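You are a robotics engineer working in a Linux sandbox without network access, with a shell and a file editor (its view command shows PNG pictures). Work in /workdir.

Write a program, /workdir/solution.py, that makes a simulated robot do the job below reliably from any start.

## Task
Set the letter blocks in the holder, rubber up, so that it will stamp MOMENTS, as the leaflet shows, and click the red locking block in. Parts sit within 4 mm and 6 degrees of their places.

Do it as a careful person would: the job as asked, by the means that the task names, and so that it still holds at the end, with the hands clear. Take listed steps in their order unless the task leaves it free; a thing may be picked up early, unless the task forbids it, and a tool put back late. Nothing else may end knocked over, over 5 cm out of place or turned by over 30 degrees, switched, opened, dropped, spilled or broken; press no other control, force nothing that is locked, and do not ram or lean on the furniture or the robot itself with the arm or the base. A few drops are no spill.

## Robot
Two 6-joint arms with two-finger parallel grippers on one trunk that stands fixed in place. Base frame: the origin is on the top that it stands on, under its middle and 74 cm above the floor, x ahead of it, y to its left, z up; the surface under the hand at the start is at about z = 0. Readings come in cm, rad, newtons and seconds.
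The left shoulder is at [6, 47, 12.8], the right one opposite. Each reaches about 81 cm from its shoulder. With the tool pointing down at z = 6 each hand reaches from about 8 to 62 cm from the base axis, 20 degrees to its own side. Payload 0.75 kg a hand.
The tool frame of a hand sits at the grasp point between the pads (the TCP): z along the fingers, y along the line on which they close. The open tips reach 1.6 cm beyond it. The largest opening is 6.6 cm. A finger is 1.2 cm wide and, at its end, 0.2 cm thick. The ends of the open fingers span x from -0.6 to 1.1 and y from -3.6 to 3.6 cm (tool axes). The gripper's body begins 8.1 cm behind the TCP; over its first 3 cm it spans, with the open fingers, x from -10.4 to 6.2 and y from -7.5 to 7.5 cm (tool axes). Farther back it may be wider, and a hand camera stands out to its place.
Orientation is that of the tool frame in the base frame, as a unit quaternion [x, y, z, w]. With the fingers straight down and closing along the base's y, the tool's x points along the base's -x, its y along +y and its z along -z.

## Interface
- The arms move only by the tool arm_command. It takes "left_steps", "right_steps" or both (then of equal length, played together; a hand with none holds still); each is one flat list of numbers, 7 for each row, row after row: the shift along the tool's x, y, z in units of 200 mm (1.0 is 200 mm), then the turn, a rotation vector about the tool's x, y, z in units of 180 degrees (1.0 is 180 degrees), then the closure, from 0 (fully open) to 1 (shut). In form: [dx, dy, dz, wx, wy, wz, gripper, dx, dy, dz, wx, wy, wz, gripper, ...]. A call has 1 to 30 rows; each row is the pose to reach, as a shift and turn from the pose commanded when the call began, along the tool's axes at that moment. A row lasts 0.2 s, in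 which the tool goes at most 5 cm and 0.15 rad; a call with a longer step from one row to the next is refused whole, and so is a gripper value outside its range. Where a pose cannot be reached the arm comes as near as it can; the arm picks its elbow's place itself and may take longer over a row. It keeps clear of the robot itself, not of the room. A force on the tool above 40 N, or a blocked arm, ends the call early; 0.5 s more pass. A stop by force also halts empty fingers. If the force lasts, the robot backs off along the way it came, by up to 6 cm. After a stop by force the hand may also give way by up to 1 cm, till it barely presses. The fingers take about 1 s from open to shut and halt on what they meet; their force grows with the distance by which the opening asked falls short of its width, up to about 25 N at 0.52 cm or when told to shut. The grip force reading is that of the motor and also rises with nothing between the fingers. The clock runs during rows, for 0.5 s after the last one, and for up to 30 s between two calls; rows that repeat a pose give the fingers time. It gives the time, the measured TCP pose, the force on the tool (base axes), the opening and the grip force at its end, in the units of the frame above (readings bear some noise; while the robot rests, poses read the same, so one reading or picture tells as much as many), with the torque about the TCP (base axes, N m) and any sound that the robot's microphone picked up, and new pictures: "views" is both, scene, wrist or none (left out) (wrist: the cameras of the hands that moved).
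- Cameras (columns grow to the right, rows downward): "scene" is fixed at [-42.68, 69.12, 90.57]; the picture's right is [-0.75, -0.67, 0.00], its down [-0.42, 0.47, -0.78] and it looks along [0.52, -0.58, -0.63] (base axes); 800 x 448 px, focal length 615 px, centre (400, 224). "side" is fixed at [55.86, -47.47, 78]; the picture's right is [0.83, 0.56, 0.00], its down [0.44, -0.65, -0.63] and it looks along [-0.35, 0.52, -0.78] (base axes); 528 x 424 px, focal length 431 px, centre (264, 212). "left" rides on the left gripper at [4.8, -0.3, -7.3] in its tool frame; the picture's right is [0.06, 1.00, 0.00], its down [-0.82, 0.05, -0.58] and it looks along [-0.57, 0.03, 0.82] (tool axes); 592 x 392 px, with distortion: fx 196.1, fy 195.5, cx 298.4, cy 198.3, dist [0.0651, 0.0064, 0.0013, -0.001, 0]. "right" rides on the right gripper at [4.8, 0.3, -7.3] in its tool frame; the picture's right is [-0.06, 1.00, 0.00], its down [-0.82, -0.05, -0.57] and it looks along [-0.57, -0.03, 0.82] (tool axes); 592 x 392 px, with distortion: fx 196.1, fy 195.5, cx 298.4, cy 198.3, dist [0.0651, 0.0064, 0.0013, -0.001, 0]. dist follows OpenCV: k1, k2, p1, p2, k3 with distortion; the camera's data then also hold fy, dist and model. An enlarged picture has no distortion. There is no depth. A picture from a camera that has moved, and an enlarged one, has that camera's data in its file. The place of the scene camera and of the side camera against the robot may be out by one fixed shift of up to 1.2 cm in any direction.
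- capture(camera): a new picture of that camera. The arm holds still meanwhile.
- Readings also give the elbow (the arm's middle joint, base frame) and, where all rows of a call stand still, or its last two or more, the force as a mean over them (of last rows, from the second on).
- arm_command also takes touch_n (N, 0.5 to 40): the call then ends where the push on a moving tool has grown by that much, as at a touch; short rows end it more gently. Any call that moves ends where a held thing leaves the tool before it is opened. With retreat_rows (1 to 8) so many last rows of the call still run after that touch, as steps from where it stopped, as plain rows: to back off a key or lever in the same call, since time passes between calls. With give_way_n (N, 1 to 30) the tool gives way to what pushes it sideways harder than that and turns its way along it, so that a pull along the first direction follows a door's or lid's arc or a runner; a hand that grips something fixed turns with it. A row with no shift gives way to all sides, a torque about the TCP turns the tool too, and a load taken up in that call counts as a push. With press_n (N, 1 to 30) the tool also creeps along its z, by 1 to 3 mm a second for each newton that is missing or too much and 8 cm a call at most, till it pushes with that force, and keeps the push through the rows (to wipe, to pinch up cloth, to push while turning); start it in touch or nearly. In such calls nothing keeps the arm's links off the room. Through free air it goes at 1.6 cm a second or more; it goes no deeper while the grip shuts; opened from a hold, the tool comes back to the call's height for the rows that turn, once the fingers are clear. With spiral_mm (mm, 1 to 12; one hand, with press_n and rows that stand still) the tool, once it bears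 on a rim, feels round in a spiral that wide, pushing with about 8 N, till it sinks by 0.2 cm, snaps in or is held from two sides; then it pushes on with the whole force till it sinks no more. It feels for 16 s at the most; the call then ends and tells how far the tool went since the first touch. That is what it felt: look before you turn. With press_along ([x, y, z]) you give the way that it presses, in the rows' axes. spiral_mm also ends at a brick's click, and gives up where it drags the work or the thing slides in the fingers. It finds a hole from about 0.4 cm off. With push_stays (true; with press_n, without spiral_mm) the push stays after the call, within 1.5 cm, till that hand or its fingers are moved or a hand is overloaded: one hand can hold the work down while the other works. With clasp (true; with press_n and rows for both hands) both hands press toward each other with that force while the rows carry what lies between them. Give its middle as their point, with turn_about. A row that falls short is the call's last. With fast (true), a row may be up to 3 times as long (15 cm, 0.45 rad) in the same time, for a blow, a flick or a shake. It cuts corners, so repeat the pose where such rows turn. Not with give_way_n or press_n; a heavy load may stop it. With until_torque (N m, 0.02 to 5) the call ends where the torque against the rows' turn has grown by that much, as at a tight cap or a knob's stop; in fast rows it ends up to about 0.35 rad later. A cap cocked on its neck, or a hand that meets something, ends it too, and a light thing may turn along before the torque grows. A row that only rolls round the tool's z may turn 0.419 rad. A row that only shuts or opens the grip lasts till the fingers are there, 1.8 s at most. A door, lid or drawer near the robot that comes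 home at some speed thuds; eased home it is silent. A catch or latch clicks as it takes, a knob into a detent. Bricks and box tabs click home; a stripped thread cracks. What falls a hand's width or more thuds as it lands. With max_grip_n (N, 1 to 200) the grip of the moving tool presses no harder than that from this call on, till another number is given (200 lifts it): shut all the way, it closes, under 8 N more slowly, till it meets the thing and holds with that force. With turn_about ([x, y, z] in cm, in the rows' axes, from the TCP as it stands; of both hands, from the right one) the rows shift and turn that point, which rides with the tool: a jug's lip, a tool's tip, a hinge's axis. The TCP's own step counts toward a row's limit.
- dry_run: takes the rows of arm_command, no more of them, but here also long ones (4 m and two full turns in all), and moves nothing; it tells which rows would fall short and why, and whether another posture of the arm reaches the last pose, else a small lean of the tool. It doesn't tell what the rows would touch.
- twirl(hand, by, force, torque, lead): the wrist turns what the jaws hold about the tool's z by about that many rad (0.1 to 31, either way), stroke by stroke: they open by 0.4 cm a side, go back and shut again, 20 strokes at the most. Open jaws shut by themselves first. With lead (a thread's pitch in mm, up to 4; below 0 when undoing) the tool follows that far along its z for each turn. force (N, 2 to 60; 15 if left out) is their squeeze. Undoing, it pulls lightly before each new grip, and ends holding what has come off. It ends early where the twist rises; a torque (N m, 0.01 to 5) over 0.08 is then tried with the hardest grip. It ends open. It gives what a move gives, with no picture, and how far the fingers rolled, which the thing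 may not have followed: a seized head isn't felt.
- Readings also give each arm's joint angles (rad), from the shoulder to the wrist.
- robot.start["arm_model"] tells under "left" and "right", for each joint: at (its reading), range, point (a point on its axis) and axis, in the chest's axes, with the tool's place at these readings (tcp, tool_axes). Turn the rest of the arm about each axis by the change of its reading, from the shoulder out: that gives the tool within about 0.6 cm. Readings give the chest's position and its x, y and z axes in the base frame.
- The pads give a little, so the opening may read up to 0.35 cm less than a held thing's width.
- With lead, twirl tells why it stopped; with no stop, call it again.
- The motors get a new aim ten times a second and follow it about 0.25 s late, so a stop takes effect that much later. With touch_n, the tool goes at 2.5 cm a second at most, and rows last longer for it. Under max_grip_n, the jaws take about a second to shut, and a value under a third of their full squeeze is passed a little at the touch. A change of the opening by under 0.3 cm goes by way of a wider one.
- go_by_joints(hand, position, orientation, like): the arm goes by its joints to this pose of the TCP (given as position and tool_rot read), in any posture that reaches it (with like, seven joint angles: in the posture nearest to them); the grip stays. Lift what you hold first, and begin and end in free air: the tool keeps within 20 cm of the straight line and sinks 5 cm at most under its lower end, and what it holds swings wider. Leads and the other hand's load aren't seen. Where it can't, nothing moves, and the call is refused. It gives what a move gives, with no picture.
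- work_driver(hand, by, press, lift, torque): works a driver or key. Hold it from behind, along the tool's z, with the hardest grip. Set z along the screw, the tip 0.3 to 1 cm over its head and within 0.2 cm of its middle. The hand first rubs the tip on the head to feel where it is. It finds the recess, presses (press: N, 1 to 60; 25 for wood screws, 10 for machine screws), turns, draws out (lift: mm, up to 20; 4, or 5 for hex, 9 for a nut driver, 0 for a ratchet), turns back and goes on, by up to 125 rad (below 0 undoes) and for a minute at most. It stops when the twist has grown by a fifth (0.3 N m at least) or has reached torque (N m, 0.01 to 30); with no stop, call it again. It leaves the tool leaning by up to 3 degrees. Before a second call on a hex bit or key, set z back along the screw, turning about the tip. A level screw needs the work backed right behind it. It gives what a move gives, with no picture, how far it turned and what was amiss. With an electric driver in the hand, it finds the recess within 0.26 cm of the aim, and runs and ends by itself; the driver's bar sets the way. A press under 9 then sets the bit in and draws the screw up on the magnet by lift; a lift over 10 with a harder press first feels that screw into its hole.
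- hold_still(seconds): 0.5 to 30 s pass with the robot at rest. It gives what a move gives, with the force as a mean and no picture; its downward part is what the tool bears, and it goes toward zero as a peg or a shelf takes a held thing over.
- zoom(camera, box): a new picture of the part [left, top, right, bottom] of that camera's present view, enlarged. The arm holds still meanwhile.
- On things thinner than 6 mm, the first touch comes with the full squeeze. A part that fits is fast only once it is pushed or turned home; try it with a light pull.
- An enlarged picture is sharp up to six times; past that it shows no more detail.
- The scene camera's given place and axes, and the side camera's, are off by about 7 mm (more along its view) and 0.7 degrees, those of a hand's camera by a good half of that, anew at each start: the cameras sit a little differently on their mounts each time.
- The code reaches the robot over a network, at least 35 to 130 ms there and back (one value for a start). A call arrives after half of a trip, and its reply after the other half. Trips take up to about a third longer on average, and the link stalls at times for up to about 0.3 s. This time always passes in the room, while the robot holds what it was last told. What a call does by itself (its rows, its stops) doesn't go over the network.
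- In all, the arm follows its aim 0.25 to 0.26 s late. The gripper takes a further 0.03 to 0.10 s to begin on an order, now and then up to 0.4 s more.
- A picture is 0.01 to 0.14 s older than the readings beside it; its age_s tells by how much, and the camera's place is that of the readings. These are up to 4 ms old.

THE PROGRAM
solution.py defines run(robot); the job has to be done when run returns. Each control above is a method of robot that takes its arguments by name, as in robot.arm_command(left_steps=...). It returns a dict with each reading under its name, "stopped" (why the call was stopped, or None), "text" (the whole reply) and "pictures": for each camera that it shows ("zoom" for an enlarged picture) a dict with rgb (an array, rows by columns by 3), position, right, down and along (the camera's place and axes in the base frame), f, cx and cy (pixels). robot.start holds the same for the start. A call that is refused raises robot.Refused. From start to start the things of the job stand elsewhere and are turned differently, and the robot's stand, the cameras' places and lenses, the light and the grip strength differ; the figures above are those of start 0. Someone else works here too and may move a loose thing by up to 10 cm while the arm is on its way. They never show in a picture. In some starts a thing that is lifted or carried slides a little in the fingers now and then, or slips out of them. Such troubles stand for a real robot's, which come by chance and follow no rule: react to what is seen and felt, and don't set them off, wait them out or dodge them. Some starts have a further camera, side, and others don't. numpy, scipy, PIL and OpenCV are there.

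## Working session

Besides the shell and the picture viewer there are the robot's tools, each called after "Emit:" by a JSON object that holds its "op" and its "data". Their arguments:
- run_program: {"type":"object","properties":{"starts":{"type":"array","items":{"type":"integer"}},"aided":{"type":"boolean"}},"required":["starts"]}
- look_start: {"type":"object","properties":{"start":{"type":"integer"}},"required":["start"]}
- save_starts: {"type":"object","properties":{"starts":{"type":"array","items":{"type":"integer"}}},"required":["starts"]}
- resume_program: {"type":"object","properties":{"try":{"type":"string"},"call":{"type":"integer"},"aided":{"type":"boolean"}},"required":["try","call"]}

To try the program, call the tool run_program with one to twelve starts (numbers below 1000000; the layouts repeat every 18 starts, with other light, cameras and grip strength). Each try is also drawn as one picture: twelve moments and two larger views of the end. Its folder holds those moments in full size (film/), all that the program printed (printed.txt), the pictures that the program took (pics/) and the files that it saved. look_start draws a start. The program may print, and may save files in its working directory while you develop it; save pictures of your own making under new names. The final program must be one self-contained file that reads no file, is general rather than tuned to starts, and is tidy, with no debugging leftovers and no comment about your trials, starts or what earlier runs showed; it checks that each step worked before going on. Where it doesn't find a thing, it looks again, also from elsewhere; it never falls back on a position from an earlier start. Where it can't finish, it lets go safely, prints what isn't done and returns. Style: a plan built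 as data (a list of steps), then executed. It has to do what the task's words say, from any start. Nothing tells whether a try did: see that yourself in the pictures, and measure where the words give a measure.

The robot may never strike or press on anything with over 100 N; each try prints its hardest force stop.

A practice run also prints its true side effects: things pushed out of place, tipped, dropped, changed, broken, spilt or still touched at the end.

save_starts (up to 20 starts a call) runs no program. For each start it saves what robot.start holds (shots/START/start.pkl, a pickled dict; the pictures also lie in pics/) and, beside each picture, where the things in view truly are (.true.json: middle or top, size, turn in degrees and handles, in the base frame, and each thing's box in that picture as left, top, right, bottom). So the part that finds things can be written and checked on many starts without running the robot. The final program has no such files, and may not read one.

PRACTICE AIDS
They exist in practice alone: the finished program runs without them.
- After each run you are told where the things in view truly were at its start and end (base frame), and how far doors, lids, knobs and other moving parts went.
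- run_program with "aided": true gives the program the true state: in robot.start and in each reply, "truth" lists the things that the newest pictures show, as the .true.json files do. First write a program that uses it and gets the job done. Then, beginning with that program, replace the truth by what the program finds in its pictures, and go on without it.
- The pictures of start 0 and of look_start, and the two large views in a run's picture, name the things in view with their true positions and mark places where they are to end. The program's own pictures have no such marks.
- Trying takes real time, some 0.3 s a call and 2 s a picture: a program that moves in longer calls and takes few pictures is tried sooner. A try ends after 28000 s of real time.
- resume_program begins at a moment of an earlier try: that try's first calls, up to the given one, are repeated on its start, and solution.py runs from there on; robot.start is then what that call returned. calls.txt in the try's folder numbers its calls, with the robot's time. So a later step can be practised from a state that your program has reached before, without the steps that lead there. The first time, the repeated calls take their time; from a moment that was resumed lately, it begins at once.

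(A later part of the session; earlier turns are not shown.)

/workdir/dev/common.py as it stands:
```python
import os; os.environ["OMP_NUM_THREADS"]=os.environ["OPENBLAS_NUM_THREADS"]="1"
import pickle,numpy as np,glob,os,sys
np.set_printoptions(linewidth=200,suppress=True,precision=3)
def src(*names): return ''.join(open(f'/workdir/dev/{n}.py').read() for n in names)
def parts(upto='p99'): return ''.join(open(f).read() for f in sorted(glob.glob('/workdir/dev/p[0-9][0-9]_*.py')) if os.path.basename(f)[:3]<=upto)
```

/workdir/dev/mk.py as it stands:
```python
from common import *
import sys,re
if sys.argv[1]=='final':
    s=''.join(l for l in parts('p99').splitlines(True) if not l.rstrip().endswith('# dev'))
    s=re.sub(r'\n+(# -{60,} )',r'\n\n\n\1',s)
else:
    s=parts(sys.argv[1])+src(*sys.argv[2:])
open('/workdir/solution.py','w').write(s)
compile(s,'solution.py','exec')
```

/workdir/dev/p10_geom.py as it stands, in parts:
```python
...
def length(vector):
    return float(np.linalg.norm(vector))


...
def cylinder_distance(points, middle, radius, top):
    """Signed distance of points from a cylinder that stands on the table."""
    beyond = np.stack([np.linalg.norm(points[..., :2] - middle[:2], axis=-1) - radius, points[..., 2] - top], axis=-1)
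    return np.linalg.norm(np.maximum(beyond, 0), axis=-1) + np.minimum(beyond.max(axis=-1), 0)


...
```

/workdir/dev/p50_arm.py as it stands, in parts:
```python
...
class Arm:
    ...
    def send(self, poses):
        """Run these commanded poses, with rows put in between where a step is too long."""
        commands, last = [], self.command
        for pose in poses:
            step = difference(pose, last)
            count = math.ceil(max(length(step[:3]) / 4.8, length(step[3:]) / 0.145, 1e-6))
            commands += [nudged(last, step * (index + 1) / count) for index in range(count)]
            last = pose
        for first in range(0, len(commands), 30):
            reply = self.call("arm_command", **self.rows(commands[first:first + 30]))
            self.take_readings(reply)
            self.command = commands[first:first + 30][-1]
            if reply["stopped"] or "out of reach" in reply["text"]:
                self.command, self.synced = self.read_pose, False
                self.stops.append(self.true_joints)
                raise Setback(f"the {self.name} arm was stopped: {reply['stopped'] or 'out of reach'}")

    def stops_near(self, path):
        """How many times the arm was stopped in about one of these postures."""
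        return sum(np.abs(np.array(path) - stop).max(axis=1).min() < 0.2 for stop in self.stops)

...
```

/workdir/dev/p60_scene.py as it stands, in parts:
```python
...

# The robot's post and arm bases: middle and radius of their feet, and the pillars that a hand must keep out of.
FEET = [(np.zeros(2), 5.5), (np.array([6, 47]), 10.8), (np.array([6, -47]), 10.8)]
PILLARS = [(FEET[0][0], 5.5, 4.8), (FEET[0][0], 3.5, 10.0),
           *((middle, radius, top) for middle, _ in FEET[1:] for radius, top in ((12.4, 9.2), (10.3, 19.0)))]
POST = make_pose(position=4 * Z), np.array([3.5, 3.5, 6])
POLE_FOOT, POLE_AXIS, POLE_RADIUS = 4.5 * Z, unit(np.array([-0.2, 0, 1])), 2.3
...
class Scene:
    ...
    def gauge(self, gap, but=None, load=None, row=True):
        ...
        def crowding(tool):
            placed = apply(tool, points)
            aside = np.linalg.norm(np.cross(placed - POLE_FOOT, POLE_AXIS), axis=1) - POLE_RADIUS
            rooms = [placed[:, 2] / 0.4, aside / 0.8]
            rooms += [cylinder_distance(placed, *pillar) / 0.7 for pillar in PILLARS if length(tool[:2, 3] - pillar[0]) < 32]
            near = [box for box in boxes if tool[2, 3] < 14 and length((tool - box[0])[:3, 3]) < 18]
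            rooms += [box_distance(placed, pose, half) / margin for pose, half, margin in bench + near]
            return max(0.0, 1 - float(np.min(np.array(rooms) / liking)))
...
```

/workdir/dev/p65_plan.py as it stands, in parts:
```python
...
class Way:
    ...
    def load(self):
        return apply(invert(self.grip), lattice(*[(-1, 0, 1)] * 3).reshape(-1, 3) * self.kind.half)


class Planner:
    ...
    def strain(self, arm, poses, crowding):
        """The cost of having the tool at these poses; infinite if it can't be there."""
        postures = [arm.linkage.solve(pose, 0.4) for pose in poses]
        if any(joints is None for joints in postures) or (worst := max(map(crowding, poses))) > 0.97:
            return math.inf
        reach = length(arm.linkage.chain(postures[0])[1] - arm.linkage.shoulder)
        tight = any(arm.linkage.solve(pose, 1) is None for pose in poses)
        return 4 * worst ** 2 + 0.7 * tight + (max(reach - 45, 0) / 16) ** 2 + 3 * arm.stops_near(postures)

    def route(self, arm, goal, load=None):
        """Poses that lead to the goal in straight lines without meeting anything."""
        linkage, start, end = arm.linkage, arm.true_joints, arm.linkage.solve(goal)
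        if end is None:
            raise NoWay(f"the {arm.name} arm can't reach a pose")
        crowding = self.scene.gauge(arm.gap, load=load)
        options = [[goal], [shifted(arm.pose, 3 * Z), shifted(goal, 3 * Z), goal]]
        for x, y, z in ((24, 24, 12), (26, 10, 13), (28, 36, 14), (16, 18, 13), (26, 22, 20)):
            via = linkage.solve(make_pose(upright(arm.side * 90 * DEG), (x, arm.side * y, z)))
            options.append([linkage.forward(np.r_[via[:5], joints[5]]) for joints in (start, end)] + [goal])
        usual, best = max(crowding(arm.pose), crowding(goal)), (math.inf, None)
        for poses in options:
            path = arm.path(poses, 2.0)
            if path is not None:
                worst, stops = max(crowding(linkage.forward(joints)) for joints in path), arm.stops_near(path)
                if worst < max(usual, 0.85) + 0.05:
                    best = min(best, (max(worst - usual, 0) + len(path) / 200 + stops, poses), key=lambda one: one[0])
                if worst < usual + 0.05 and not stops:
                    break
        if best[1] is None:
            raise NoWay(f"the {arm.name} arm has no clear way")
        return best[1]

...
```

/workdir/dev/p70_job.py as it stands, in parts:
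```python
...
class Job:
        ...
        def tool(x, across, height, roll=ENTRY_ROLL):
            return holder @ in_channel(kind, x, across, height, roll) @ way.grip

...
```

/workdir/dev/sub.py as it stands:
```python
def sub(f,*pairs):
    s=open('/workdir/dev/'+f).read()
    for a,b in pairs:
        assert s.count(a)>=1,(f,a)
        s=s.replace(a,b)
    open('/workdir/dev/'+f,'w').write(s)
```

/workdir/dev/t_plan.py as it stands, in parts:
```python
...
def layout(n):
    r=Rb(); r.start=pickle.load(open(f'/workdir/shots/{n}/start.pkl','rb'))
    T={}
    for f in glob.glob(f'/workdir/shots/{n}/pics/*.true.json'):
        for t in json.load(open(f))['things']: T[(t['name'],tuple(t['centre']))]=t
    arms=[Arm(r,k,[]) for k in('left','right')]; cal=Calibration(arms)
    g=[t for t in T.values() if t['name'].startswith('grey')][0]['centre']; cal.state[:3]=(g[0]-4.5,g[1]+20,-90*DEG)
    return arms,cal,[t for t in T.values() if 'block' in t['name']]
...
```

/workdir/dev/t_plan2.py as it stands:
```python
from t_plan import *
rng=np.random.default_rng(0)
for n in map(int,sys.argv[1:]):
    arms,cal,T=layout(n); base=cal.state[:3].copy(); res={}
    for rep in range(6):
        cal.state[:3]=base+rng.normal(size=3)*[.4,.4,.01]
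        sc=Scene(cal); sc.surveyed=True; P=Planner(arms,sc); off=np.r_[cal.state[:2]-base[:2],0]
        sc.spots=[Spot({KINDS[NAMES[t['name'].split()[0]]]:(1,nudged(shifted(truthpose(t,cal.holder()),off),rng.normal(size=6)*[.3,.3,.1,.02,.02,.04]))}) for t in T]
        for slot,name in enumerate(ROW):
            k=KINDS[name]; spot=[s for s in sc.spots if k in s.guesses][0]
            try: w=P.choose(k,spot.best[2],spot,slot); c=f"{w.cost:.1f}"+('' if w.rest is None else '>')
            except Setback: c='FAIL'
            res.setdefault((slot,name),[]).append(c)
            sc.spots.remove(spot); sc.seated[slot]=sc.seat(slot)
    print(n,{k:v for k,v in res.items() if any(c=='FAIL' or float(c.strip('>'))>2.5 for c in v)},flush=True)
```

Emit:
{"op": "run_program", "data": {"starts": [7,9,10,14,16,17], "aided": true}}

```text
start 7: the program ran to its end; ended at 886 s after 422 calls; force stops 0; side effects: none; picture: runs/024_start7/film.png
truly, at the start (base frame, cm): pink letter block middle [14.5, -17.4, 1.6], turned -111.0 degrees; yellow letter block middle [44.5, -16.0, 1.8], turned 96.0 degrees; pink letter block middle [9.8, 20.1, 1.4], turned 70.0 degrees; green letter block middle [42.9, 1.6, 2.0], turned -71.0 degrees; blue letter block middle [24.6, 25.5, 2.0], turned -26.0 degrees; orange letter block middle [44.2, -4.9, 1.9], turned -105.0 degrees; white letter block middle [30.3, -34.1, 1.8], turned -45.0 degrees; red locking block middle [20.4, 34.1, 1.0], turned -109.0 degrees; grey letter block middle [30.0, -21.0, 2.0], turned -78.0 degrees; letter stamp holder middle [25.5, -1.0, 1.8], turned -90.0 degrees; purple letter block middle [36.0, 2.5, 2.0], turned -95.0 degrees; blue project board middle [30.0, -1.0, 0.7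], turned -90.0 degrees; title stamp leaflet middle [57.6, -0.7, 13.3], turned -89.0 degrees
truly, at the end (base frame, cm): pink letter block middle [25.3, -9.6, 3.2], turned -90.0 degrees; yellow letter block middle [25.4, -6.7, 3.2], turned -90.0 degrees; pink letter block middle [25.4, -3.8, 3.2], turned -90.0 degrees; green letter block middle [25.4, -1.1, 3.2], turned -90.0 degrees; blue letter block middle [25.4, 1.2, 3.2], turned 90.0 degrees; orange letter block middle [25.4, 3.7, 3.2], turned -90.0 degrees; white letter block middle [25.4, 5.9, 3.2], turned -90.0 degrees; red locking block middle [25.4, 8.3, 3.1], turned -90.0 degrees; grey letter block middle [30.0, -21.0, 2.0], turned -78.0 degrees; folded cream baby top middle [40.2, 73.6, 3.4], turned -89.0 degrees; folded blue baby top middle [40.4, 73.8, 1.4], turned -91.0 degrees; cream keepsake tray middle [40.2, 74.0, 1.3], turned -90.0 degrees; pink twine spool middle [62.5, -55.0, 2.5], turned 90.0 degrees; green twine spool middle [61.5, 54.0, 2.5], turned 90.0 degrees
[225] set T in slot 6: the left arm was stopped: stopped in row 6 (left hand): the held thing left the tool; the commanded pose is now the measured one
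sounds: 410:snap

start 9: the program ran to its end; ended at 572 s after 267 calls; force stops 0; side effects: none; picture: runs/024_start9/film.png
truly, at the start (base frame, cm): pink letter block middle [24.6, -36.7, 1.4], turned -96.0 degrees; yellow letter block middle [14.5, 29.4, 2.0], turned 8.0 degrees; pink letter block middle [26.8, 9.1, 2.0], turned 59.0 degrees; green letter block middle [39.7, -13.4, 1.8], turned 136.0 degrees; blue letter block middle [16.2, 37.5, 1.4], turned 140.0 degrees; orange letter block middle [36.0, -23.4, 2.0], turned 164.0 degrees; white letter block middle [28.6, 17.7, 2.0], turned 113.0 degrees; red locking block middle [17.7, 20.2, 1.9], turned -49.0 degrees; purple letter block middle [31.0, 2.5, 2.0], turned -95.0 degrees; letter stamp holder middle [20.5, -1.0, 1.8], turned -90.0 degrees; blue project board middle [25.0, -1.0, 0.7], turned -90.0 degrees; grey letter block middle [25.0, -21.0, 2.0], turned -78.0 degrees; title stamp leaflet middle [53.1, -4.8, 13.3], turned -89.0 degrees
truly, at the end (base frame, cm): pink letter block middle [20.4, -9.6, 3.2], turned -90.0 degrees; yellow letter block middle [20.4, -6.7, 3.2], turned 90.0 degrees; pink letter block middle [20.4, -3.8, 3.2], turned -90.0 degrees; green letter block middle [20.3, -1.1, 3.2], turned -90.0 degrees; blue letter block middle [20.4, 1.2, 3.2], turned -90.0 degrees; orange letter block middle [20.4, 3.6, 3.2], turned -90.0 degrees; white letter block middle [20.4, 5.8, 3.2], turned -90.0 degrees; red locking block middle [20.4, 8.3, 3.1], turned 90.0 degrees; grey letter block middle [25.0, -21.0, 2.0], turned -78.0 degrees; folded cream baby top middle [35.2, 73.6, 3.4], turned -89.0 degrees; green twine spool middle [56.5, 54.0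, 2.5], turned 90.0 degrees; folded blue baby top middle [35.4, 73.8, 1.4], turned -91.0 degrees; cream keepsake tray middle [35.2, 74.0, 1.3], turned -90.0 degrees; pink twine spool middle [57.5, -55.0, 2.5], turned 90.0 degrees
sounds: 254:snap

start 10: the program ran to its end; ended at 586 s after 285 calls; force stops 0; side effects: none; picture: runs/024_start10/film.png
truly, at the start (base frame, cm): pink letter block middle [20.2, -5.9, 1.8], turned 6.0 degrees; yellow letter block middle [36.6, 6.0, 2.0], turned -146.0 degrees; pink letter block middle [28.1, 24.0, 2.0], turned 12.0 degrees; green letter block middle [46.1, -24.8, 2.0], turned -94.0 degrees; blue letter block middle [22.9, 4.1, 2.0], turned -89.0 degrees; orange letter block middle [45.5, -7.2, 2.0], turned 26.0 degrees; white letter block middle [30.5, 14.2, 2.0], turned -170.0 degrees; red locking block middle [47.7, 4.3, 1.9], turned 93.0 degrees; letter stamp holder middle [30.5, -6.0, 1.8], turned -90.0 degrees; blue project board middle [35.0, -6.0, 0.7], turned -90.0 degrees; purple letter block middle [41.0, -2.5, 2.0], turned -95.0 degrees; grey letter block middle [35.0, -26.0, 2.0], turned -78.0 degrees; title stamp leaflet middle [62.9, -4.3, 13.3], turned -88.0 degrees; green twine spool middle [66.5, 49.0, 2.5], turned 90.0 degrees; folded cream baby top middle [45.2, 68.6, 3.4], turned -89.0 degrees
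truly, at the end (base frame, cm): pink letter block middle [30.3, -14.4, 3.2], turned -90.0 degrees; yellow letter block middle [30.3, -11.5, 3.2], turned -90.0 degrees; pink letter block middle [30.4, -8.6, 3.2], turned -90.0 degrees; green letter block middle [30.3, -6.0, 3.2], turned -90.0 degrees; blue letter block middle [30.3, -3.6, 3.2], turned -90.0 degrees; orange letter block middle [30.3, -1.2, 3.2], turned -90.0 degrees; white letter block middle [30.3, 1.0, 3.2], turned -90.0 degrees; red locking block middle [30.3, 3.4, 3.1], turned 90.0 degrees; grey letter block middle [34.9, -25.9, 2.0], turned -78.0 degrees; folded cream baby top middle [45.2, 68.6, 3.4], turned -89.0 degrees; folded blue baby top middle [45.4, 68.8, 1.4], turned -91.0 degrees; cream keepsake tray middle [45.2, 69.0, 1.3], turned -90.0 degrees; letter stamp holder middle [30.3, -5.8, 1.8], turned -90.0 degrees; green twine spool middle [66.5, 49.0, 2.5], turned 90.0 degrees; blue project board middle [34.9, -5.9, 0.7], turned -90.0 degrees
sounds: 271:snap

start 14: the program ran to its end; ended at 620 s after 289 calls; force stops 0; side effects: none; picture: runs/024_start14/film.png
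truly, at the start (base frame, cm): pink letter block middle [29.4, -23.5, 2.0], turned -125.0 degrees; yellow letter block middle [48.4, -16.9, 2.0], turned 145.0 degrees; pink letter block middle [40.0, 21.6, 2.0], turned 78.0 degrees; green letter block middle [48.0, -4.6, 2.0], turned -49.0 degrees; blue letter block middle [20.7, 9.0, 1.8], turned 132.0 degrees; orange letter block middle [20.0, -14.7, 1.7], turned -113.0 degrees; white letter block middle [38.5, 13.8, 2.0], turned 170.0 degrees; red locking block middle [45.4, 11.3, 1.9], turned 37.0 degrees; letter stamp holder middle [30.5, -6.0, 1.8], turned -90.0 degrees; purple letter block middle [41.0, -2.5, 2.0], turned -95.0 degrees; blue project board middle [35.0, -6.0, 0.7], turned -90.0 degrees; grey letter block middle [35.0, -26.0, 2.0], turned -78.0 degrees; title stamp leaflet middle [63.2, -1.8, 13.3], turned -89.0 degrees
truly, at the end (base frame, cm): pink letter block middle [30.5, -14.9, 3.2], turned -90.0 degrees; yellow letter block middle [30.5, -12.0, 3.2], turned -90.0 degrees; pink letter block middle [30.5, -9.1, 3.2], turned -90.0 degrees; green letter block middle [30.5, -6.4, 3.2], turned -90.0 degrees; blue letter block middle [30.5, -4.1, 3.2], turned 90.0 degrees; orange letter block middle [30.5, -1.7, 3.2], turned -90.0 degrees; white letter block middle [30.5, 0.5, 3.2], turned -90.0 degrees; red locking block middle [30.5, 3.0, 3.1], turned -90.0 degrees; grey letter block middle [35.1, -26.2, 2.0], turned -78.0 degrees; folded cream baby top middle [45.2, 68.6, 3.4], turned -89.0 degrees; folded blue baby top middle [45.4, 68.8, 1.4], turned -91.0 degrees; cream keepsake tray middle [45.2, 69.0, 1.3], turned -90.0 degrees; letter stamp holder middle [30.5, -6.2, 1.8],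 turned -90.0 degrees; blue project board middle [35.1, -6.2, 0.7], turned -90.0 degrees; green twine spool middle [66.5, 49.0, 2.5], turned 90.0 degrees
sounds: 275:snap

start 16: the program ran to its end; ended at 619 s after 296 calls; force stops 0; side effects: none; picture: runs/024_start16/film.png
truly, at the start (base frame, cm): pink letter block middle [23.0, -44.7, 1.4], turned 76.0 degrees; yellow letter block middle [31.6, -13.5, 2.0], turned 139.0 degrees; pink letter block middle [29.2, 4.5, 2.0], turned 57.0 degrees; green letter block middle [26.4, -30.2, 2.0], turned 5.0 degrees; blue letter block middle [25.2, 19.2, 2.0], turned 162.0 degrees; orange letter block middle [25.9, -22.9, 2.0], turned -124.0 degrees; white letter block middle [1.4, -32.2, 1.4], turned 122.0 degrees; red locking block middle [10.3, 22.3, 1.9], turned -110.0 degrees; green twine spool middle [51.5, 49.0, 2.5], turned 90.0 degrees; folded cream baby top middle [30.2, 68.6, 3.4], turned -89.0 degrees; pink twine spool middle [52.5, -60.0, 2.5], turned 90.0 degrees; folded blue baby top middle [30.4, 68.8, 1.4], turned -91.0 degrees; cream keepsake tray middle [30.2, 69.0, 1.3], turned -90.0 degrees; grey letter block middle [20.0, -26.0, 2.0], turned -78.0 degrees
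truly, at the end (base frame, cm): pink letter block middle [15.4, -14.7, 3.2], turned -90.0 degrees; yellow letter block middle [15.4, -11.8, 3.2], turned -90.0 degrees; pink letter block middle [15.4, -8.9, 3.2], turned -90.0 degrees; green letter block middle [15.4, -6.2, 3.2], turned -90.0 degrees; blue letter block middle [15.4, -3.9, 3.2], turned -90.0 degrees; orange letter block middle [15.4, -1.4, 3.2], turned -89.0 degrees; white letter block middle [15.4, 0.8, 3.2], turned -89.0 degrees; red locking block middle [15.4, 3.2, 3.1], turned 90.0 degrees; grey letter block middle [20.0, -26.0, 2.0], turned -78.0 degrees; folded cream baby top middle [30.2, 68.6, 3.4], turned -89.0 degrees; green twine spool middle [51.5, 49.0, 2.5], turned 90.0 degrees; folded blue baby top middle [30.4, 68.8, 1.4], turned -91.0 degrees; cream keepsake tray middle [30.2, 69.0, 1.3], turned -90.0 degrees; pink twine spool middle [52.5, -60.0, 2.5], turned 90.0 degrees; blue project board middle [20.0, -6.0, 0.7], turned -90.0 degrees; letter stamp holder middle [15.4, -6.0, 1.8], turned -90.0 degrees
sounds: 283:snap

start 17: the program ran to its end; ended at 602 s after 272 calls; force stops 0; side effects: none; picture: runs/024_start17/film.png
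truly, at the start (base frame, cm): pink letter block middle [34.4, -28.3, 2.0], turned -173.0 degrees; yellow letter block middle [18.8, 19.9, 2.0], turned -119.0 degrees; pink letter block middle [15.8, 25.5, 1.9], turned 5.0 degrees; green letter block middle [41.1, -25.5, 2.0], turned 166.0 degrees; blue letter block middle [18.2, -11.1, 2.0], turned 105.0 degrees; orange letter block middle [42.7, 1.8, 2.0], turned -130.0 degrees; white letter block middle [37.4, 17.9, 2.0], turned 95.0 degrees; red locking block middle [15.3, -1.1, 1.6], turned 49.0 degrees; grey letter block middle [30.0, -21.0, 2.0], turned -78.0 degrees; purple letter block middle [36.0, 2.5, 2.0], turned -95.0 degrees; blue project board middle [30.0, -1.0, 0.7], turned -90.0 degrees; letter stamp holder middle [25.5, -1.0, 1.8], turned -90.0 degrees; title stamp leaflet middle [57.8, -0.9, 13.3], turned -90.0 degrees
truly, at the end (base frame, cm): pink letter block middle [25.4, -9.8, 3.2], turned -90.0 degrees; yellow letter block middle [25.4, -6.9, 3.2], turned 90.0 degrees; pink letter block middle [25.4, -4.0, 3.2], turned -90.0 degrees; green letter block middle [25.4, -1.3, 3.2], turned -90.0 degrees; blue letter block middle [25.4, 1.0, 3.2], turned -90.0 degrees; orange letter block middle [25.4, 3.4, 3.2], turned -90.0 degrees; white letter block middle [25.4, 5.6, 3.2], turned -90.0 degrees; red locking block middle [25.4, 8.1, 3.1], turned 89.0 degrees; grey letter block middle [30.0, -21.0, 2.0], turned -78.0 degrees; folded cream baby top middle [40.3, 73.6, 3.4], turned -89.0 degrees; folded blue baby top middle [40.4, 73.8, 1.4], turned -91.0 degrees; cream keepsake tray middle [40.2, 74.0, 1.3], turned -90.0 degrees; green twine spool middle [61.5, 54.0, 2.5], turned 90.0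 degrees; pink twine spool middle [62.5, -55.0, 2.5], turned 90.0 degrees
sounds: 258:snap
```

```bash
cd /workdir/dev; cat /tmp/p3.txt; awk -F'[][]' '$2>=195 && $2<=300' ../runs/024_start7/notes.txt | cut -c1-220; cat > tr.py <<'EOF'
from common import *
run,name=sys.argv[1:3]; log=pickle.load(open(f'../runs/{run}/log.pkl','rb')); last=None
for i in range(int(sys.argv[3]),min(int(sys.argv[4]),len(log))):
    n,a,r=log[i]
    if not isinstance(r,dict): print(i,r); continue
    T=[(np.round(t['centre'],1).tolist(),t['yaw'],t['tilt']) for t in r.get('truth',[]) if t['name'].startswith(name)]
    if T and T!=last: print(i,n,T); last=T
EOF
python tr.py 024_start7 orange 195 300
```

```text
5 {(3, 'E'): ['2.7', '2.4', '0.1>', '3.5', '2.8', '3.1']}
6 {(1, 'O'): ['1.2>', '3.9', '3.9', '3.5', '1.2>', '1.0>']}
15 {(0, 'M'): ['0.7>', '0.6>', '0.7>', '2.4', '0.6>', '3.5'], (3, 'E'): ['0.4>', '1.1>', '1.1>', '3.6', '1.0>', '1.1>']}
14 {(3, 'E'): ['2.8', '2.8', '2.0', '2.8', '1.9', '2.0']}
12 {(7, 'red'): ['1.3>', '4.2>', '1.4>', '1.6>', '1.9>', '1.7>']}
0 {(7, 'red'): ['1.7', '1.6', '2.6', '1.7', '2.7', '3.4']}
9 {(4, 'N'): ['2.6', '3.2', '3.5', '1.7', '2.9>', '1.3']}
13 {}
4 {}
8 {}
1 {(6, 'S'): ['1.4>', '1.2>', 'FAIL', '1.2>', 'FAIL', 'FAIL']}
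16 {(0, 'M'): ['1.6', '0.3>', '3.5', '0.3>', '0.3>', '0.7>']}
[199] follow 1.15 0.57 [0.03 0.01 0.02] [-0.4 -0.9  0.1]
[201] took 2.25 [ 0.03 -0.11 -0.14]
[205] grip 1.0 0.5 [-0.04 -0.03 -0.26  0.09  0.05  0.25]
[212] examine T left [20.3 16.7  1.9] [(T, 1.66, 0.83, 1, [0, 0, 1]), (T, 1.66, 0.83, 1, [0, 0, 1])]
[212] way T left 0.1 1 None
[214] follow 1.61 0.83 [-0.05  0.21 -0.05] [-0.1  0.4 -0. ]
[217] follow 1.65 0.8 [0.02 0.06 0.06] [-0.   0.2  0.1]
[219] follow 1.64 0.79 [ 0.01  0.01 -0.01] [-0.  0. -0.]
[220] took 2.88 [0.04 0.02 0.03]
[224] holder 0.8 131 [-0.    0.01  0.  ] [ 0. -0.  0.]
[224] grip 1.56 0.76 [-0.01 -0.02  0.05 -0.2   1.7   0.18]
[225] PRINT set T in slot 6: the left arm was stopped: stopped in row 6 (left hand): the held thing left the tool; the commanded pose is now the measured one
[253] survey [0.85 0.85 0.81 0.83 0.82 0.76 0.8  0.77 0.79 0.82] [25.89 -1.65 -1.59] A:1.70[36  2] T:0.76[26  4] R:0.65[ 30 -22] S:0.60[ 30 -35] red:0.59[21 33] R:0.34[-1 -4] R:0.31[ 6 -1]
[256] examine T left [25.7  3.9  3.5] [(T, 1.57, 0.64, 30, [0, 0, 1])]
[256] way T left 3.3 1 [20.3 22.5]
[259] follow 1.61 0.7 [ 0.51  0.26 -0.12] [ 1.2  0.7 -1. ]
[262] follow 1.61 0.75 [-0.04 -0.02  0.05] [-0.1  2.4  0.1]
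[264] follow 1.68 0.73 [ 0.01 -0.01  0.07] [-0.2 -1.1 -0.2]
[266] took 2.2 [ 0.08 -0.01 -0.16]
[271] grip 1.32 0.77 [ 0.04 -0.03  0.27  0.31 -0.56  0.22]
[277] examine T left [20.5 22.5  1.9] [(T, 1.69, 0.82, 1, [0, 0, 1]), (T, 1.69, 0.82, 1, [0, 0, 1])]
[277] way T left 0.1 1 None
[281] follow 1.64 0.82 [0.2  0.63 0.04] [ 0.9  0.9 -0.2]
[284] follow 1.66 0.81 [0.04 0.01 0.07] [ 0.1 -0.1  0. ]
[286] follow 1.71 0.77 [ 0.01 -0.03  0.01] [0.  0.1 0. ]
[287] took 2.87 [ 0.08  0.06 -0.04]
[291] holder 0.83 257 [ 0.06  0.01 -0.02] [ 0.  -0.1  0. ]
[291] grip 1.73 0.79 [ 0.08 -0.02 -0.07 -0.01  0.32 -0.03]
[293] holder 0.76 158 [ 0.03  0.01 -0.01] [ 0.1 -0.1  0. ]
[293] grip 1.69 0.73 [-0.   -0.    0.01  0.04  0.39 -0.04]
[293] seated N 0.77 0.77 [0.25 0.07 0.04] [-0.5 -2.8  0.3]
[295] entry [ 0.   -0.01  0.08 -0.15  0.13  0.14] [-0.9  1.8  0.2]
[296] in [-5.24 -0.01  3.37] [3.6 0.2 0.1] [0.4 2.  1.1]
[297] down [-5.19  0.06  3.3 ] [-1.7  2.8  2.3]
[298] home [0.21 0.07 0.2 ] [-0.   0.  -0.2] [-2.2  5.8  4.6]
195 arm_command [([44.3, -5.0, 1.8], -104.0, 19)]
201 arm_command [([44.3, -5.0, 1.9], -104.0, 20)]
202 arm_command [([41.8, -3.9, 7.5], -105.0, 20)]
203 arm_command [([18.9, 12.5, 7.1], 2.0, 0)]
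204 arm_command [([19.5, 17.2, 4.3], 1.0, 1)]
205 zoom [([19.4, 17.2, 4.3], 1.0, 1)]
206 arm_command [([19.3, 17.1, 2.4], 1.0, 1)]
207 arm_command [([19.4, 17.2, 2.0], 1.0, 1)]
208 arm_command [([19.4, 17.2, 2.0], 1.0, 0)]
220 arm_command [([19.3, 17.2, 2.0], 1.0, 0)]
221 arm_command [([19.4, 17.4, 7.5], 1.0, 0)]
222 arm_command [([22.9, 9.2, 7.1], -176.0, 6)]
223 arm_command [([25.4, 4.9, 7.0], -90.0, 11)]
225 arm_command [([25.2, 4.9, 3.7], -89.0, 36)]
226 arm_command [([25.4, 4.9, 3.7], -89.0, 29)]
266 arm_command [([25.4, 4.9, 3.7], -90.0, 29)]
267 arm_command [([25.5, 4.9, 7.7], -90.0, 28)]
268 arm_command [([16.2, 22.6, 8.1], 91.0, 2)]
270 arm_command [([19.5, 22.5, 4.7], 91.0, 2)]
271 zoom [([19.5, 22.5, 4.7], 91.0, 1)]
272 arm_command [([19.6, 22.6, 2.9], 91.0, 2)]
273 arm_command [([19.7, 22.6, 2.2], 91.0, 1)]
274 arm_command [([19.6, 22.6, 2.0], 91.0, 0)]
287 arm_command [([19.7, 22.5, 2.0], 91.0, 0)]
288 arm_command [([19.7, 22.6, 7.8], 91.0, 0)]
289 arm_command [([25.1, 5.0, 7.0], -90.0, 10)]
290 arm_command [([25.1, 5.0, 7.1], -90.0, 10)]
292 arm_command [([25.2, 4.9, 5.1], -90.0, 10)]
294 arm_command [([25.4, 4.1, 4.8], -90.0, 11)]
295 arm_command [([25.3, 4.1, 4.8], -90.0, 10)]
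296 arm_command [([25.3, 4.2, 3.3], -90.0, 4)]
297 arm_command [([25.4, 4.2, 3.2], -91.0, 1)]
298 arm_command [([25.4, 3.4, 3.2], -90.0, 1)]
```

```bash
cd /workdir/dev; cat > /tmp/ed3.py <<'EOF'
from sub import sub
sub('p60_scene.py',
("""PILLARS = [(FEET[0][0], 5.5, 4.8), (FEET[0][0], 3.5, 10.0),
           *((middle, radius, top) for middle, _ in FEET[1:] for radius, top in ((12.4, 9.2), (10.3, 19.0)))]
""","""PILLARS = [(FEET[0][0], 5.5, 4.8, 0.7), (FEET[0][0], 3.5, 10.0, 0.7),
           *((middle, radius, top, 1.5) for middle, _ in FEET[1:] for radius, top in ((11.6, 8.5), (8.0, 19.0)))]
"""),
("""# The robot's post and arm bases: middle and radius of their feet, and the pillars that a hand must keep out of.
""","""# The robot's post and arm bases: middle and radius of their feet; middle, radius, height and clearance of their parts.
"""),
("""            rooms += [cylinder_distance(placed, *pillar) / 0.7 for pillar in PILLARS if length(tool[:2, 3] - pillar[0]) < 32]
""","""            rooms += [cylinder_distance(placed, middle, radius, top) / margin
                      for middle, radius, top, margin in PILLARS if length(tool[:2, 3] - middle) < 36]
"""))
sub('p50_arm.py',
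("""                self.stops.append(self.true_joints)
""","""                if "left the tool" not in reply["text"]:
                    self.stops.append(self.true_joints)
"""),
("""    def stops_near(self, path):
        \"\"\"How many times the arm was stopped in about one of these postures.\"\"\"
        return sum(""","""    def was_stopped_near(self, path):
        \"\"\"Whether the arm has been stopped before in about one of these postures.\"\"\"
        return any("""))
sub('p65_plan.py',("arm.stops_near(","arm.was_stopped_near("),("worst, stops = ","worst, stopped = "),("/ 200 + stops","/ 200 + stopped"),("not stops","not stopped"))
EOF
PYTHONPATH=. python /tmp/ed3.py; python - <<'EOF'
from t_plan import *
arms,cal,T=layout(1); print(cal.state[:3],[(t['name'],t['centre'],t['yaw'],t['tilt']) for t in T if t['name'].startswith('white')])
EOF
timeout 500 python t_plan2.py 1 16 & timeout 500 python t_plan2.py 9 7; wait
```

```text
[15.5   -1.    -1.571] [('white letter block', [12.8, -34.9, 1.6], 43.0, 17)]
9 {}
1 {(6, 'S'): ['1.7>', '1.8>', '2.1>', '3.2>', '1.5>', '1.6>'], (7, 'red'): ['0.8>', '1.9>', '1.0>', '2.8>', '0.9>', '1.2>']}
16 {(0, 'M'): ['3.2', '2.3', '3.6', '2.2', '2.9', '0.4>']}
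7 {}
```

```bash
cd /workdir/dev; cat > drop.py <<'EOF'


class Dropper:
    """Practice only: opens the fingers at random moments of a carry."""
    def __init__(self, robot):
        self._robot, self.start, self.Refused = robot, robot.start, robot.Refused
        self.rng = np.random.default_rng(int(abs(robot.start["left_position"][0] * 1000 + robot.start["right_position"][1] * 77777)) + DROP_SEED)
        self.hold, self.left, self.count = {"left": False, "right": False}, None, 0

    def __getattr__(self, name):
        return getattr(self._robot, name)

    def arm_command(self, **arguments):
        (key, steps), = arguments.items()
        hand, rows = key.split("_")[0], np.reshape(steps, (-1, 7))
        if self.hold[hand] and rows[0, 6] == 1 and self.left is not None:
            if self.left < len(rows):
                part = rows[:self.left + 1].copy()
                more = np.repeat(rows[self.left:self.left + 1], 3, axis=0)
                more[:, 6] = 0.35
                reply = self._robot.arm_command(**{key: np.vstack([part, more])[-30:].ravel().tolist()} if len(part) < 28 else {key: part.ravel().tolist()})
                if len(part) >= 28:
                    reply = self._robot.arm_command(**{key: [0, 0, 0, 0, 0, 0, 0.35] * 3})
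                reply = dict(self._robot.arm_command(**{key: [0, 0, 0, 0, 0, 0, 0.35] * 2}))
                reply[hand + "_finger_gap"] = 0.1
                reply["stopped"] = reply["text"] = "DROP: the held thing left the tool"
                self.hold[hand], self.left = False, None
                self.count += 1
                return reply
            self.left -= len(rows)
        reply = self._robot.arm_command(**arguments)
        now = rows[-1, 6] == 1 and reply[hand + "_finger_gap"] > 1.4
        if now and not self.hold[hand]:
            self.left = int(self.rng.integers(8, 55)) if self.rng.random() < DROP_CHANCE and self.count < DROP_MOST else None
        self.hold[hand] = now
        return reply


DROP_SEED, DROP_CHANCE, DROP_MOST = 0, 0.45, 5
recorded_run = run


def run(robot):
    recorded_run(Dropper(robot))
EOF
python - <<'EOF'
from common import *
log=pickle.load(open('../runs/024_start17/log.pkl','rb')); cur=[]
for n,a,r in log:
    if n=='arm_command':
        (k,s),=a.items()
        if s[6]==1: cur.append(len(s)//7)
        elif cur: print(cur); cur=[]
EOF
python mk.py p99 rec drop
```

```text
[7, 9, 18, 6, 5, 5, 5, 5, 5, 5, 19, 7, 8, 5]
[7, 9, 30, 8, 6, 5, 19, 7, 7, 5]
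[7, 9, 30, 9, 6, 5, 5, 20, 7, 7, 5]
[7, 9, 21, 6, 5, 5, 19, 7, 8, 5]
[7, 9, 30, 1, 6, 5, 5, 5, 5, 5, 21, 7, 8, 5]
[7, 9, 11, 6, 5, 5, 20, 8, 8, 5]
[7, 9, 30, 7, 6, 5, 5, 5, 5, 19, 7, 8, 5]
[7, 9, 12, 7, 5, 5, 5, 20, 7, 7, 5, 5]
```

Emit:
{"op": "run_program", "data": {"starts": [118,119,128,137], "aided": true}}

```text
start 118: the program ran to its end; ended at 1286 s after 566 calls; force stops 0; side effects: none; picture: runs/025_start118/film.png
truly, at the start (base frame, cm): pink letter block middle [20.2, -5.9, 1.8], turned 6.0 degrees; yellow letter block middle [36.6, 6.0, 2.0], turned -146.0 degrees; pink letter block middle [28.1, 24.0, 2.0], turned 12.0 degrees; green letter block middle [46.1, -24.8, 2.0], turned -94.0 degrees; blue letter block middle [22.9, 4.1, 2.0], turned -89.0 degrees; orange letter block middle [45.5, -7.2, 2.0], turned 26.0 degrees; white letter block middle [30.5, 14.2, 2.0], turned -170.0 degrees; red locking block middle [47.7, 4.3, 1.9], turned 93.0 degrees; letter stamp holder middle [30.5, -6.0, 1.8], turned -90.0 degrees; purple letter block middle [41.0, -2.5, 2.0], turned -95.0 degrees; blue project board middle [35.0, -6.0, 0.7], turned -90.0 degrees; grey letter block middle [35.0, -26.0, 2.0], turned -78.0 degrees; title stamp leaflet middle [62.9, -4.3, 13.3], turned -88.0 degrees
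truly, at the end (base frame, cm): pink letter block middle [30.4, -14.8, 3.2], turned -90.0 degrees; yellow letter block middle [30.4, -11.9, 3.2], turned -90.0 degrees; pink letter block middle [30.4, -9.0, 3.2], turned -90.0 degrees; green letter block middle [30.4, -6.3, 3.2], turned -90.0 degrees; blue letter block middle [30.4, -4.0, 3.2], turned -90.0 degrees; orange letter block middle [30.4, -1.6, 3.2], turned -90.0 degrees; white letter block middle [30.4, 0.6, 3.2], turned -90.0 degrees; red locking block middle [30.5, 2.7, 3.5], turned 91.0 degrees; grey letter block middle [35.0, -26.0, 2.0], turned -78.0 degrees; folded cream baby top middle [45.2, 68.6, 3.4], turned -89.0 degrees; folded blue baby top middle [45.4, 68.8, 1.4], turned -91.0 degrees; cream keepsake tray middle [45.2, 69.0, 1.3], turned -90.0 degrees; letter stamp holder middle [30.4, -6.1, 1.8], turned -90.0 degrees; green twine spool middle [66.5, 49.0, 2.5], turned 90.0 degrees; blue project board middle [35.0, -6.0, 0.7], turned -90.0 degrees
[134] set E in slot 4: E is not in sight
[305] click the red locking block in: the left arm was stopped: DROP: the held thing left the tool
[355] click the red locking block in: the left arm was stopped: DROP: the held thing left the tool
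[410] click the red locking block in: there is no way to take hold of red
[459] click the red locking block in: red is no longer where it was
[514] click the red locking block in: red is no longer where it was
[562] click the red locking block in: red is no longer where it was
[564] Not done: click the red locking block in; check the whole row
sounds:

start 119: the program ran to its end; ended at 930 s after 469 calls; force stops 0; side effects: none; picture: runs/025_start119/film.png
truly, at the start (base frame, cm): pink letter block middle [40.1, -16.6, 2.0], turned 51.0 degrees; yellow letter block middle [26.5, -21.5, 2.0], turned -174.0 degrees; pink letter block middle [18.0, 3.5, 2.0], turned 157.0 degrees; green letter block middle [7.6, -16.9, 1.4], turned 84.0 degrees; blue letter block middle [43.2, -4.6, 2.0], turned 63.0 degrees; orange letter block middle [25.7, 9.6, 2.0], turned 29.0 degrees; white letter block middle [15.4, -6.4, 1.8], turned 122.0 degrees; red locking block middle [18.3, 17.7, 1.9], turned 147.0 degrees; purple letter block middle [36.0, -2.5, 2.0], turned -95.0 degrees; grey letter block middle [30.0, -26.0, 2.0], turned -78.0 degrees; letter stamp holder middle [25.5, -6.0, 1.8], turned -90.0 degrees; blue project board middle [30.0, -6.0, 0.7], turned -90.0 degrees; title stamp leaflet middle [58.0, -6.0, 13.3], turned -90.0 degrees
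truly, at the end (base frame, cm): pink letter block middle [25.4, -14.8, 3.2], turned -90.0 degrees; yellow letter block middle [25.4, -11.9, 3.2], turned -90.0 degrees; pink letter block middle [25.3, -9.0, 3.2], turned -90.0 degrees; green letter block middle [25.3, -6.3, 3.2], turned -90.0 degrees; blue letter block middle [25.4, -4.0, 3.2], turned 90.0 degrees; orange letter block middle [25.4, -1.5, 3.2], turned -90.0 degrees; white letter block middle [25.4, 0.7, 3.2], turned -90.0 degrees; red locking block middle [25.4, 3.1, 3.1], turned -90.0 degrees; grey letter block middle [30.0, -26.0, 2.0], turned -78.0 degrees; folded cream baby top middle [40.2, 68.6, 3.4], turned -89.0 degrees; folded blue baby top middle [40.4, 68.8, 1.4], turned -91.0 degrees; cream keepsake tray middle [40.2, 69.0, 1.3], turned -90.0 degrees; green twine spool middle [61.5, 49.0, 2.5], turned 90.0 degrees; pink twine spool middle [62.5, -60.0, 2.5], turned 90.0 degrees; letter stamp holder middle [25.4, -6.1, 1.8], turned -90.0 degrees; blue project board middle [30.0, -6.0, 0.7], turned -90.0 degrees
[64] set O in slot 2: the right arm was stopped: DROP: the held thing left the tool
[112] set O in slot 2: the right arm was stopped: DROP: the held thing left the tool
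[232] set E in slot 4: the right arm was stopped: DROP: the held thing left the tool
[307] set N in slot 5: the right arm was stopped: DROP: the held thing left the tool
sounds: 452:snap

start 128: the program ran to its end; ended at 1346 s after 654 calls; force stops 0; side effects: none; picture: runs/025_start128/film.png
truly, at the start (base frame, cm): pink letter block middle [33.1, -34.8, 1.7], turned 167.0 degrees; yellow letter block middle [35.5, 25.2, 2.0], turned -73.0 degrees; pink letter block middle [29.9, 23.8, 2.0], turned -60.0 degrees; green letter block middle [33.4, -15.7, 2.0], turned -93.0 degrees; blue letter block middle [25.1, 18.3, 2.0], turned 39.0 degrees; orange letter block middle [44.3, 9.0, 1.8], turned 75.0 degrees; white letter block middle [19.7, -13.1, 2.0], turned 14.0 degrees; red locking block middle [14.0, -1.0, 1.3], turned -12.0 degrees; grey letter block middle [30.0, -21.0, 2.0], turned -78.0 degrees; letter stamp holder middle [25.5, -1.0, 1.8], turned -90.0 degrees; blue project board middle [30.0, -1.0, 0.7], turned -90.0 degrees; purple letter block middle [36.0, 2.5, 2.0], turned -95.0 degrees; title stamp leaflet middle [58.0, -1.0, 13.3], turned -90.0 degrees
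truly, at the end (base frame, cm): pink letter block middle [25.4, -9.8, 3.2], turned -90.0 degrees; yellow letter block middle [25.4, -6.9, 3.2], turned 90.0 degrees; pink letter block middle [25.4, -4.0, 3.2], turned -90.0 degrees; green letter block middle [25.4, -1.3, 3.2], turned -90.0 degrees; blue letter block middle [25.4, 1.0, 3.2], turned -90.0 degrees; orange letter block middle [25.2, 4.6, 3.7], turned -89.0 degrees; white letter block middle [19.7, -13.1, 2.0], turned 14.0 degrees; red locking block middle [14.0, -1.0, 1.3], turned -12.0 degrees; grey letter block middle [30.0, -21.0, 2.0], turned -78.0 degrees; folded cream baby top middle [40.3, 73.6, 3.4], turned -89.0 degrees; folded blue baby top middle [40.4, 73.8, 1.4], turned -91.0 degrees; cream keepsake tray middle [40.2, 74.0, 1.3], turned -90.0 degrees; green twine spool middle [61.5, 54.0, 2.5], turned 90.0 degrees; pink twine spool middle [62.5, -55.0, 2.5], turned 90.0 degrees
[69] set O in slot 2: the left arm was stopped: DROP: the held thing left the tool
[114] set O in slot 2: the left arm was stopped: DROP: the held thing left the tool
[183] set O in slot 2: the right arm was stopped: DROP: the held thing left the tool
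[428] set T in slot 6: the left arm was stopped: DROP: the held thing left the tool
[472] set T in slot 6: the left arm was stopped: DROP: the held thing left the tool
[522] set T in slot 6: there is no way to take hold of T
[562] set T in slot 6: there is no way to take hold of T
[607] set T in slot 6: there is no way to take hold of T
[648] set T in slot 6: there is no way to take hold of T
[649] Not done: set T in slot 6; set S in slot 7; check the letters; click the red locking block in; check the whole row
sounds:

start 137: the program ran to its end; ended at 919 s after 465 calls; force stops 0; side effects: none; picture: runs/025_start137/film.png
truly, at the start (base frame, cm): pink letter block middle [40.1, -16.6, 2.0], turned 51.0 degrees; yellow letter block middle [26.5, -21.5, 2.0], turned -174.0 degrees; pink letter block middle [18.0, 3.5, 2.0], turned 157.0 degrees; green letter block middle [7.6, -16.9, 1.4], turned 84.0 degrees; blue letter block middle [43.2, -4.6, 2.0], turned 63.0 degrees; orange letter block middle [25.7, 9.6, 2.0], turned 29.0 degrees; white letter block middle [15.4, -6.4, 1.8], turned 122.0 degrees; red locking block middle [18.3, 17.7, 1.9], turned 147.0 degrees; purple letter block middle [36.0, -2.5, 2.0], turned -95.0 degrees; grey letter block middle [30.0, -26.0, 2.0], turned -78.0 degrees; blue project board middle [30.0, -6.0, 0.7], turned -90.0 degrees; letter stamp holder middle [25.5, -6.0, 1.8], turned -90.0 degrees; title stamp leaflet middle [58.0, -6.0, 13.3], turned -90.0 degrees
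truly, at the end (base frame, cm): pink letter block middle [25.2, -8.2, 3.7], turned -90.0 degrees; yellow letter block middle [25.4, -11.7, 3.2], turned 90.0 degrees; pink letter block middle [25.4, -14.7, 3.2], turned -90.0 degrees; green letter block middle [7.6, -16.9, 1.4], turned 84.0 degrees; blue letter block middle [43.2, -4.6, 2.0], turned 63.0 degrees; orange letter block middle [25.7, 9.6, 2.0], turned 29.0 degrees; white letter block middle [15.3, -6.4, 1.8], turned 122.0 degrees; red locking block middle [18.3, 17.7, 1.9], turned 147.0 degrees; grey letter block middle [30.0, -26.0, 2.0], turned -78.0 degrees; folded cream baby top middle [40.2, 68.6, 3.4], turned -89.0 degrees; folded blue baby top middle [40.4, 68.8, 1.4], turned -91.0 degrees; cream keepsake tray middle [40.2, 69.0, 1.3], turned -90.0 degrees; green twine spool middle [61.5, 49.0, 2.5], turned 90.0 degrees; pink twine spool middle [62.5, -60.0, 2.5], turned 90.0 degrees; letter stamp holder middle [25.4, -6.1, 1.8], turned -90.0 degrees; blue project board middle [30.0, -6.0, 0.7], turned -90.0 degrees
[38] set M in slot 1: the right arm was stopped: DROP: the held thing left the tool
[107] set O in slot 2: the right arm was stopped: DROP: the held thing left the tool
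[202] set M in slot 3: the right arm was stopped: DROP: the held thing left the tool
[228] set M in slot 3: M is not in sight
[270] set M in slot 3: M is not in sight
[351] set M in slot 3: the right arm was stopped: DROP: the held thing left the tool
[399] set M in slot 3: there is no way to take hold of M
[456] set M in slot 3: the right arm was stopped: DROP: the held thing left the tool
[460] Not done: set M in slot 3; set E in slot 4; set N in slot 5; set T in slot 6; set S in slot 7; check the letters; click the red locking block in; check the whole row
sounds:
```

```bash
cd /workdir/dev; n(){ awk -F'[][]' "\$2>=$2 && \$2<=$3" ../runs/$1/notes.txt | grep -vE "\] (holder|entry|in|down|home|seated|marks) " | cut -c1-230; }; n 025_start118 125 165; echo; n 025_start118 300 470; python tr.py 025_start118 green 100 165;  python tr.py 025_start118 red 300 570
```

```text
[132] examine E right [ 45.8 -24.7   1.9] []
[134] examine E right [ 45.8 -24.7   1.9] []
[134] PRINT set E in slot 4: E is not in sight
[158] survey [0.76 0.82 0.83 0.81 0.87 0.69 0.7  0.66 0.79 0.83] [30.1  -5.92 -1.57] A:1.63[41 -3] N:1.27[23  4] T:1.24[45 -7] E:1.04[ 42 -31] S:1.02[30 14] R:0.79[ 35 -26] red:0.76[47  5] S:0.38[-5  4]
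[160] examine E right [ 42.3 -30.6   1.9] [(E, 1.37, 0.78, 0, [0, 0, 1]), (E, 1.36, 0.78, 0, [0, 0, 1])]
[160] way E right 0.1 0 None
[163] follow 1.33 0.83 [-0.13  0.01 -0.04] [-0.1 -0.   0. ]
[165] follow 1.36 0.78 [ 0.07 -0.03  0.01] [-0.2 -0.  -0.1]

[302] grip 0.88 0.71 [-0.14  0.02  0.07  0.84  2.67 -0.73]
[305] PRINT click the red locking block in: the left arm was stopped: DROP: the held thing left the tool
[333] survey [0.83 0.87 0.84 0.78 0.86 0.7  0.7  0.64 0.72 0.83] [30.1  -5.95 -1.57] A:1.63[41 -3] R:0.76[ 35 -26] R:0.41[-6  4] red:0.37[29  3]
[336] examine red left [29.3  2.6  3.5] [(red, 0.94, 0.41, 1, [-1, 0, 0]), (red, 0.94, 0.41, 1, [1, 0, 0]), (red, 0.88, 0.36, 1, [0, 0, -1])]
[338] examine red left [30.2  3.1  4.1] [(red, 1.01, 0.74, 24, [0, 0, -1]), (red, 1.01, 0.73, 24, [0, 0, 1]), (red, 1.0, 0.41, 0, [1, 0, 0])]
[338] way red left 2.6 16 None
[342] follow 0.66 0.66 [-0.3   0.14  0.9 ] [ 3.6 -0.1 -0.9]
[345] follow 0.64 0.44 [ 0.12  0.15 -0.37] [-0.1 -0.2 -0.3]
[347] follow 0.73 0.54 [ 0.29  0.51 -0.54] [1.1 0.5 0.5]
[351] took 2.89 [-0.09  0.01 -0.06]
[354] grip 0.91 0.72 [-0.05  0.04  0.16 -0.    6.55 -0.58]
[355] PRINT click the red locking block in: the left arm was stopped: DROP: the held thing left the tool
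[402] survey [0.83 0.87 0.83 0.81 0.86 0.77 0.68 0.74 0.8  0.81 0.7  0.7  0.65 0.72 0.84 0.7  0.53 0.65 0.73 0.77] [30.11 -5.97 -1.57] A:1.60[41 -3] R:0.91[ 35 -26] R:0.43[-5  5] red:0.26[29  3]
[405] examine red left [29.3  2.6  3.5] [(red, 0.87, 0.47, 29, [-1, 0, 0]), (red, 0.85, 0.37, 2, [0, 0, -1]), (red, 0.84, 0.36, 1, [0, 0, 1])]
[407] examine red left [30.2  3.3  4.1] [(red, 0.95, 0.32, 18, [0, 0, 1]), (red, 0.85, 0.34, 35, [0, -1, 0]), (red, 0.77, 0.41, 41, [0, 1, 0])]
[410] examine red right [30.2  3.   3.8] [(red, 0.5, 0.61, 10, [1, 0, 0]), (red, 0.49, 0.57, 9, [-1, 0, 0]), (red, 0.5, 0.41, 4, [-1, 0, 0])]
[410] PRINT click the red locking block in: there is no way to take hold of red
[448] survey [0.84 0.87 0.81 0.81 0.88 0.85 0.8  0.79 0.79 0.71 0.7  0.65 0.72 0.85 0.84 0.72 0.77 0.76] [30.24 -5.95 -1.57] A:1.60[41 -3] R:0.74[ 35 -26] red:0.30[30  2]
[450] examine red left [29.6  2.4  3.5] [(red, 0.82, 0.48, 6, [1, 0, 0]), (red, 0.82, 0.48, 6, [-1, 0, 0]), (red, 0.83, 0.35, 1, [0, 0, -1])]
[452] examine red left [30.5  3.2  4.1] [(red, 0.93, 0.38, 20, [-1, 0, 0]), (red, 0.93, 0.34, 20, [1, 0, 0]), (red, 0.94, 0.33, 17, [0, 0, 1])]
[455] examine red right [30.4  3.   3.7] [(red, 0.55, 0.66, 33, [1, 0, 0]), (red, 0.55, 0.66, 34, [-1, 0, 0]), (red, 0.53, 0.58, 32, [0, -1, 0])]
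[455] way red left 1.5 24 [24.1 21. ]
[459] follow 0.88 0.23 [ 0.05 -0.05  0.03] [-0.4 -0.   0.3]
[459] PRINT click the red locking block in: red is no longer where it was
100 arm_command [([46.1, -24.8, 2.0], -94.0, 0)]
129 arm_command [([46.1, -24.8, 2.0], -94.0, 0), ([66.5, 49.0, 2.5], 90.0, 0)]
131 arm_command [([42.5, -30.9, 2.0], -96.0, 0)]
135 arm_command [([42.5, -30.9, 2.0], -96.0, 0), ([66.5, 49.0, 2.5], 90.0, 0)]
139 arm_command [([42.5, -30.9, 2.0], -96.0, 0)]
148 arm_command [([42.5, -30.9, 2.0], -96.0, 0), ([66.5, 49.0, 2.5], 90.0, 0)]
151 arm_command [([42.5, -30.9, 2.0], -96.0, 0)]
155 arm_command [([42.5, -30.9, 2.0], -96.0, 0), ([66.5, 49.0, 2.5], 90.0, 0)]
159 arm_command [([42.5, -30.9, 2.0], -96.0, 0)]
300 arm_command [([48.0, 5.0, 7.6], 94.0, 0)]
301 arm_command [([30.2, 3.4, 7.6], 90.0, 11)]
303 arm_command [([30.6, 3.4, 5.3], 90.0, 10)]
304 arm_command [([30.6, 3.6, 5.2], 90.0, 10)]
305 arm_command [([30.5, 3.0, 4.1], 90.0, 24)]
351 arm_command [([30.6, 2.9, 4.1], 90.0, 24)]
352 arm_command [([29.6, 2.0, 7.4], 90.0, 25)]
353 arm_command [([30.2, 3.1, 7.0], 89.0, 10)]
354 zoom [([30.1, 3.1, 7.0], 89.0, 10)]
355 arm_command [([30.5, 2.7, 3.5], 91.0, 33)]
```

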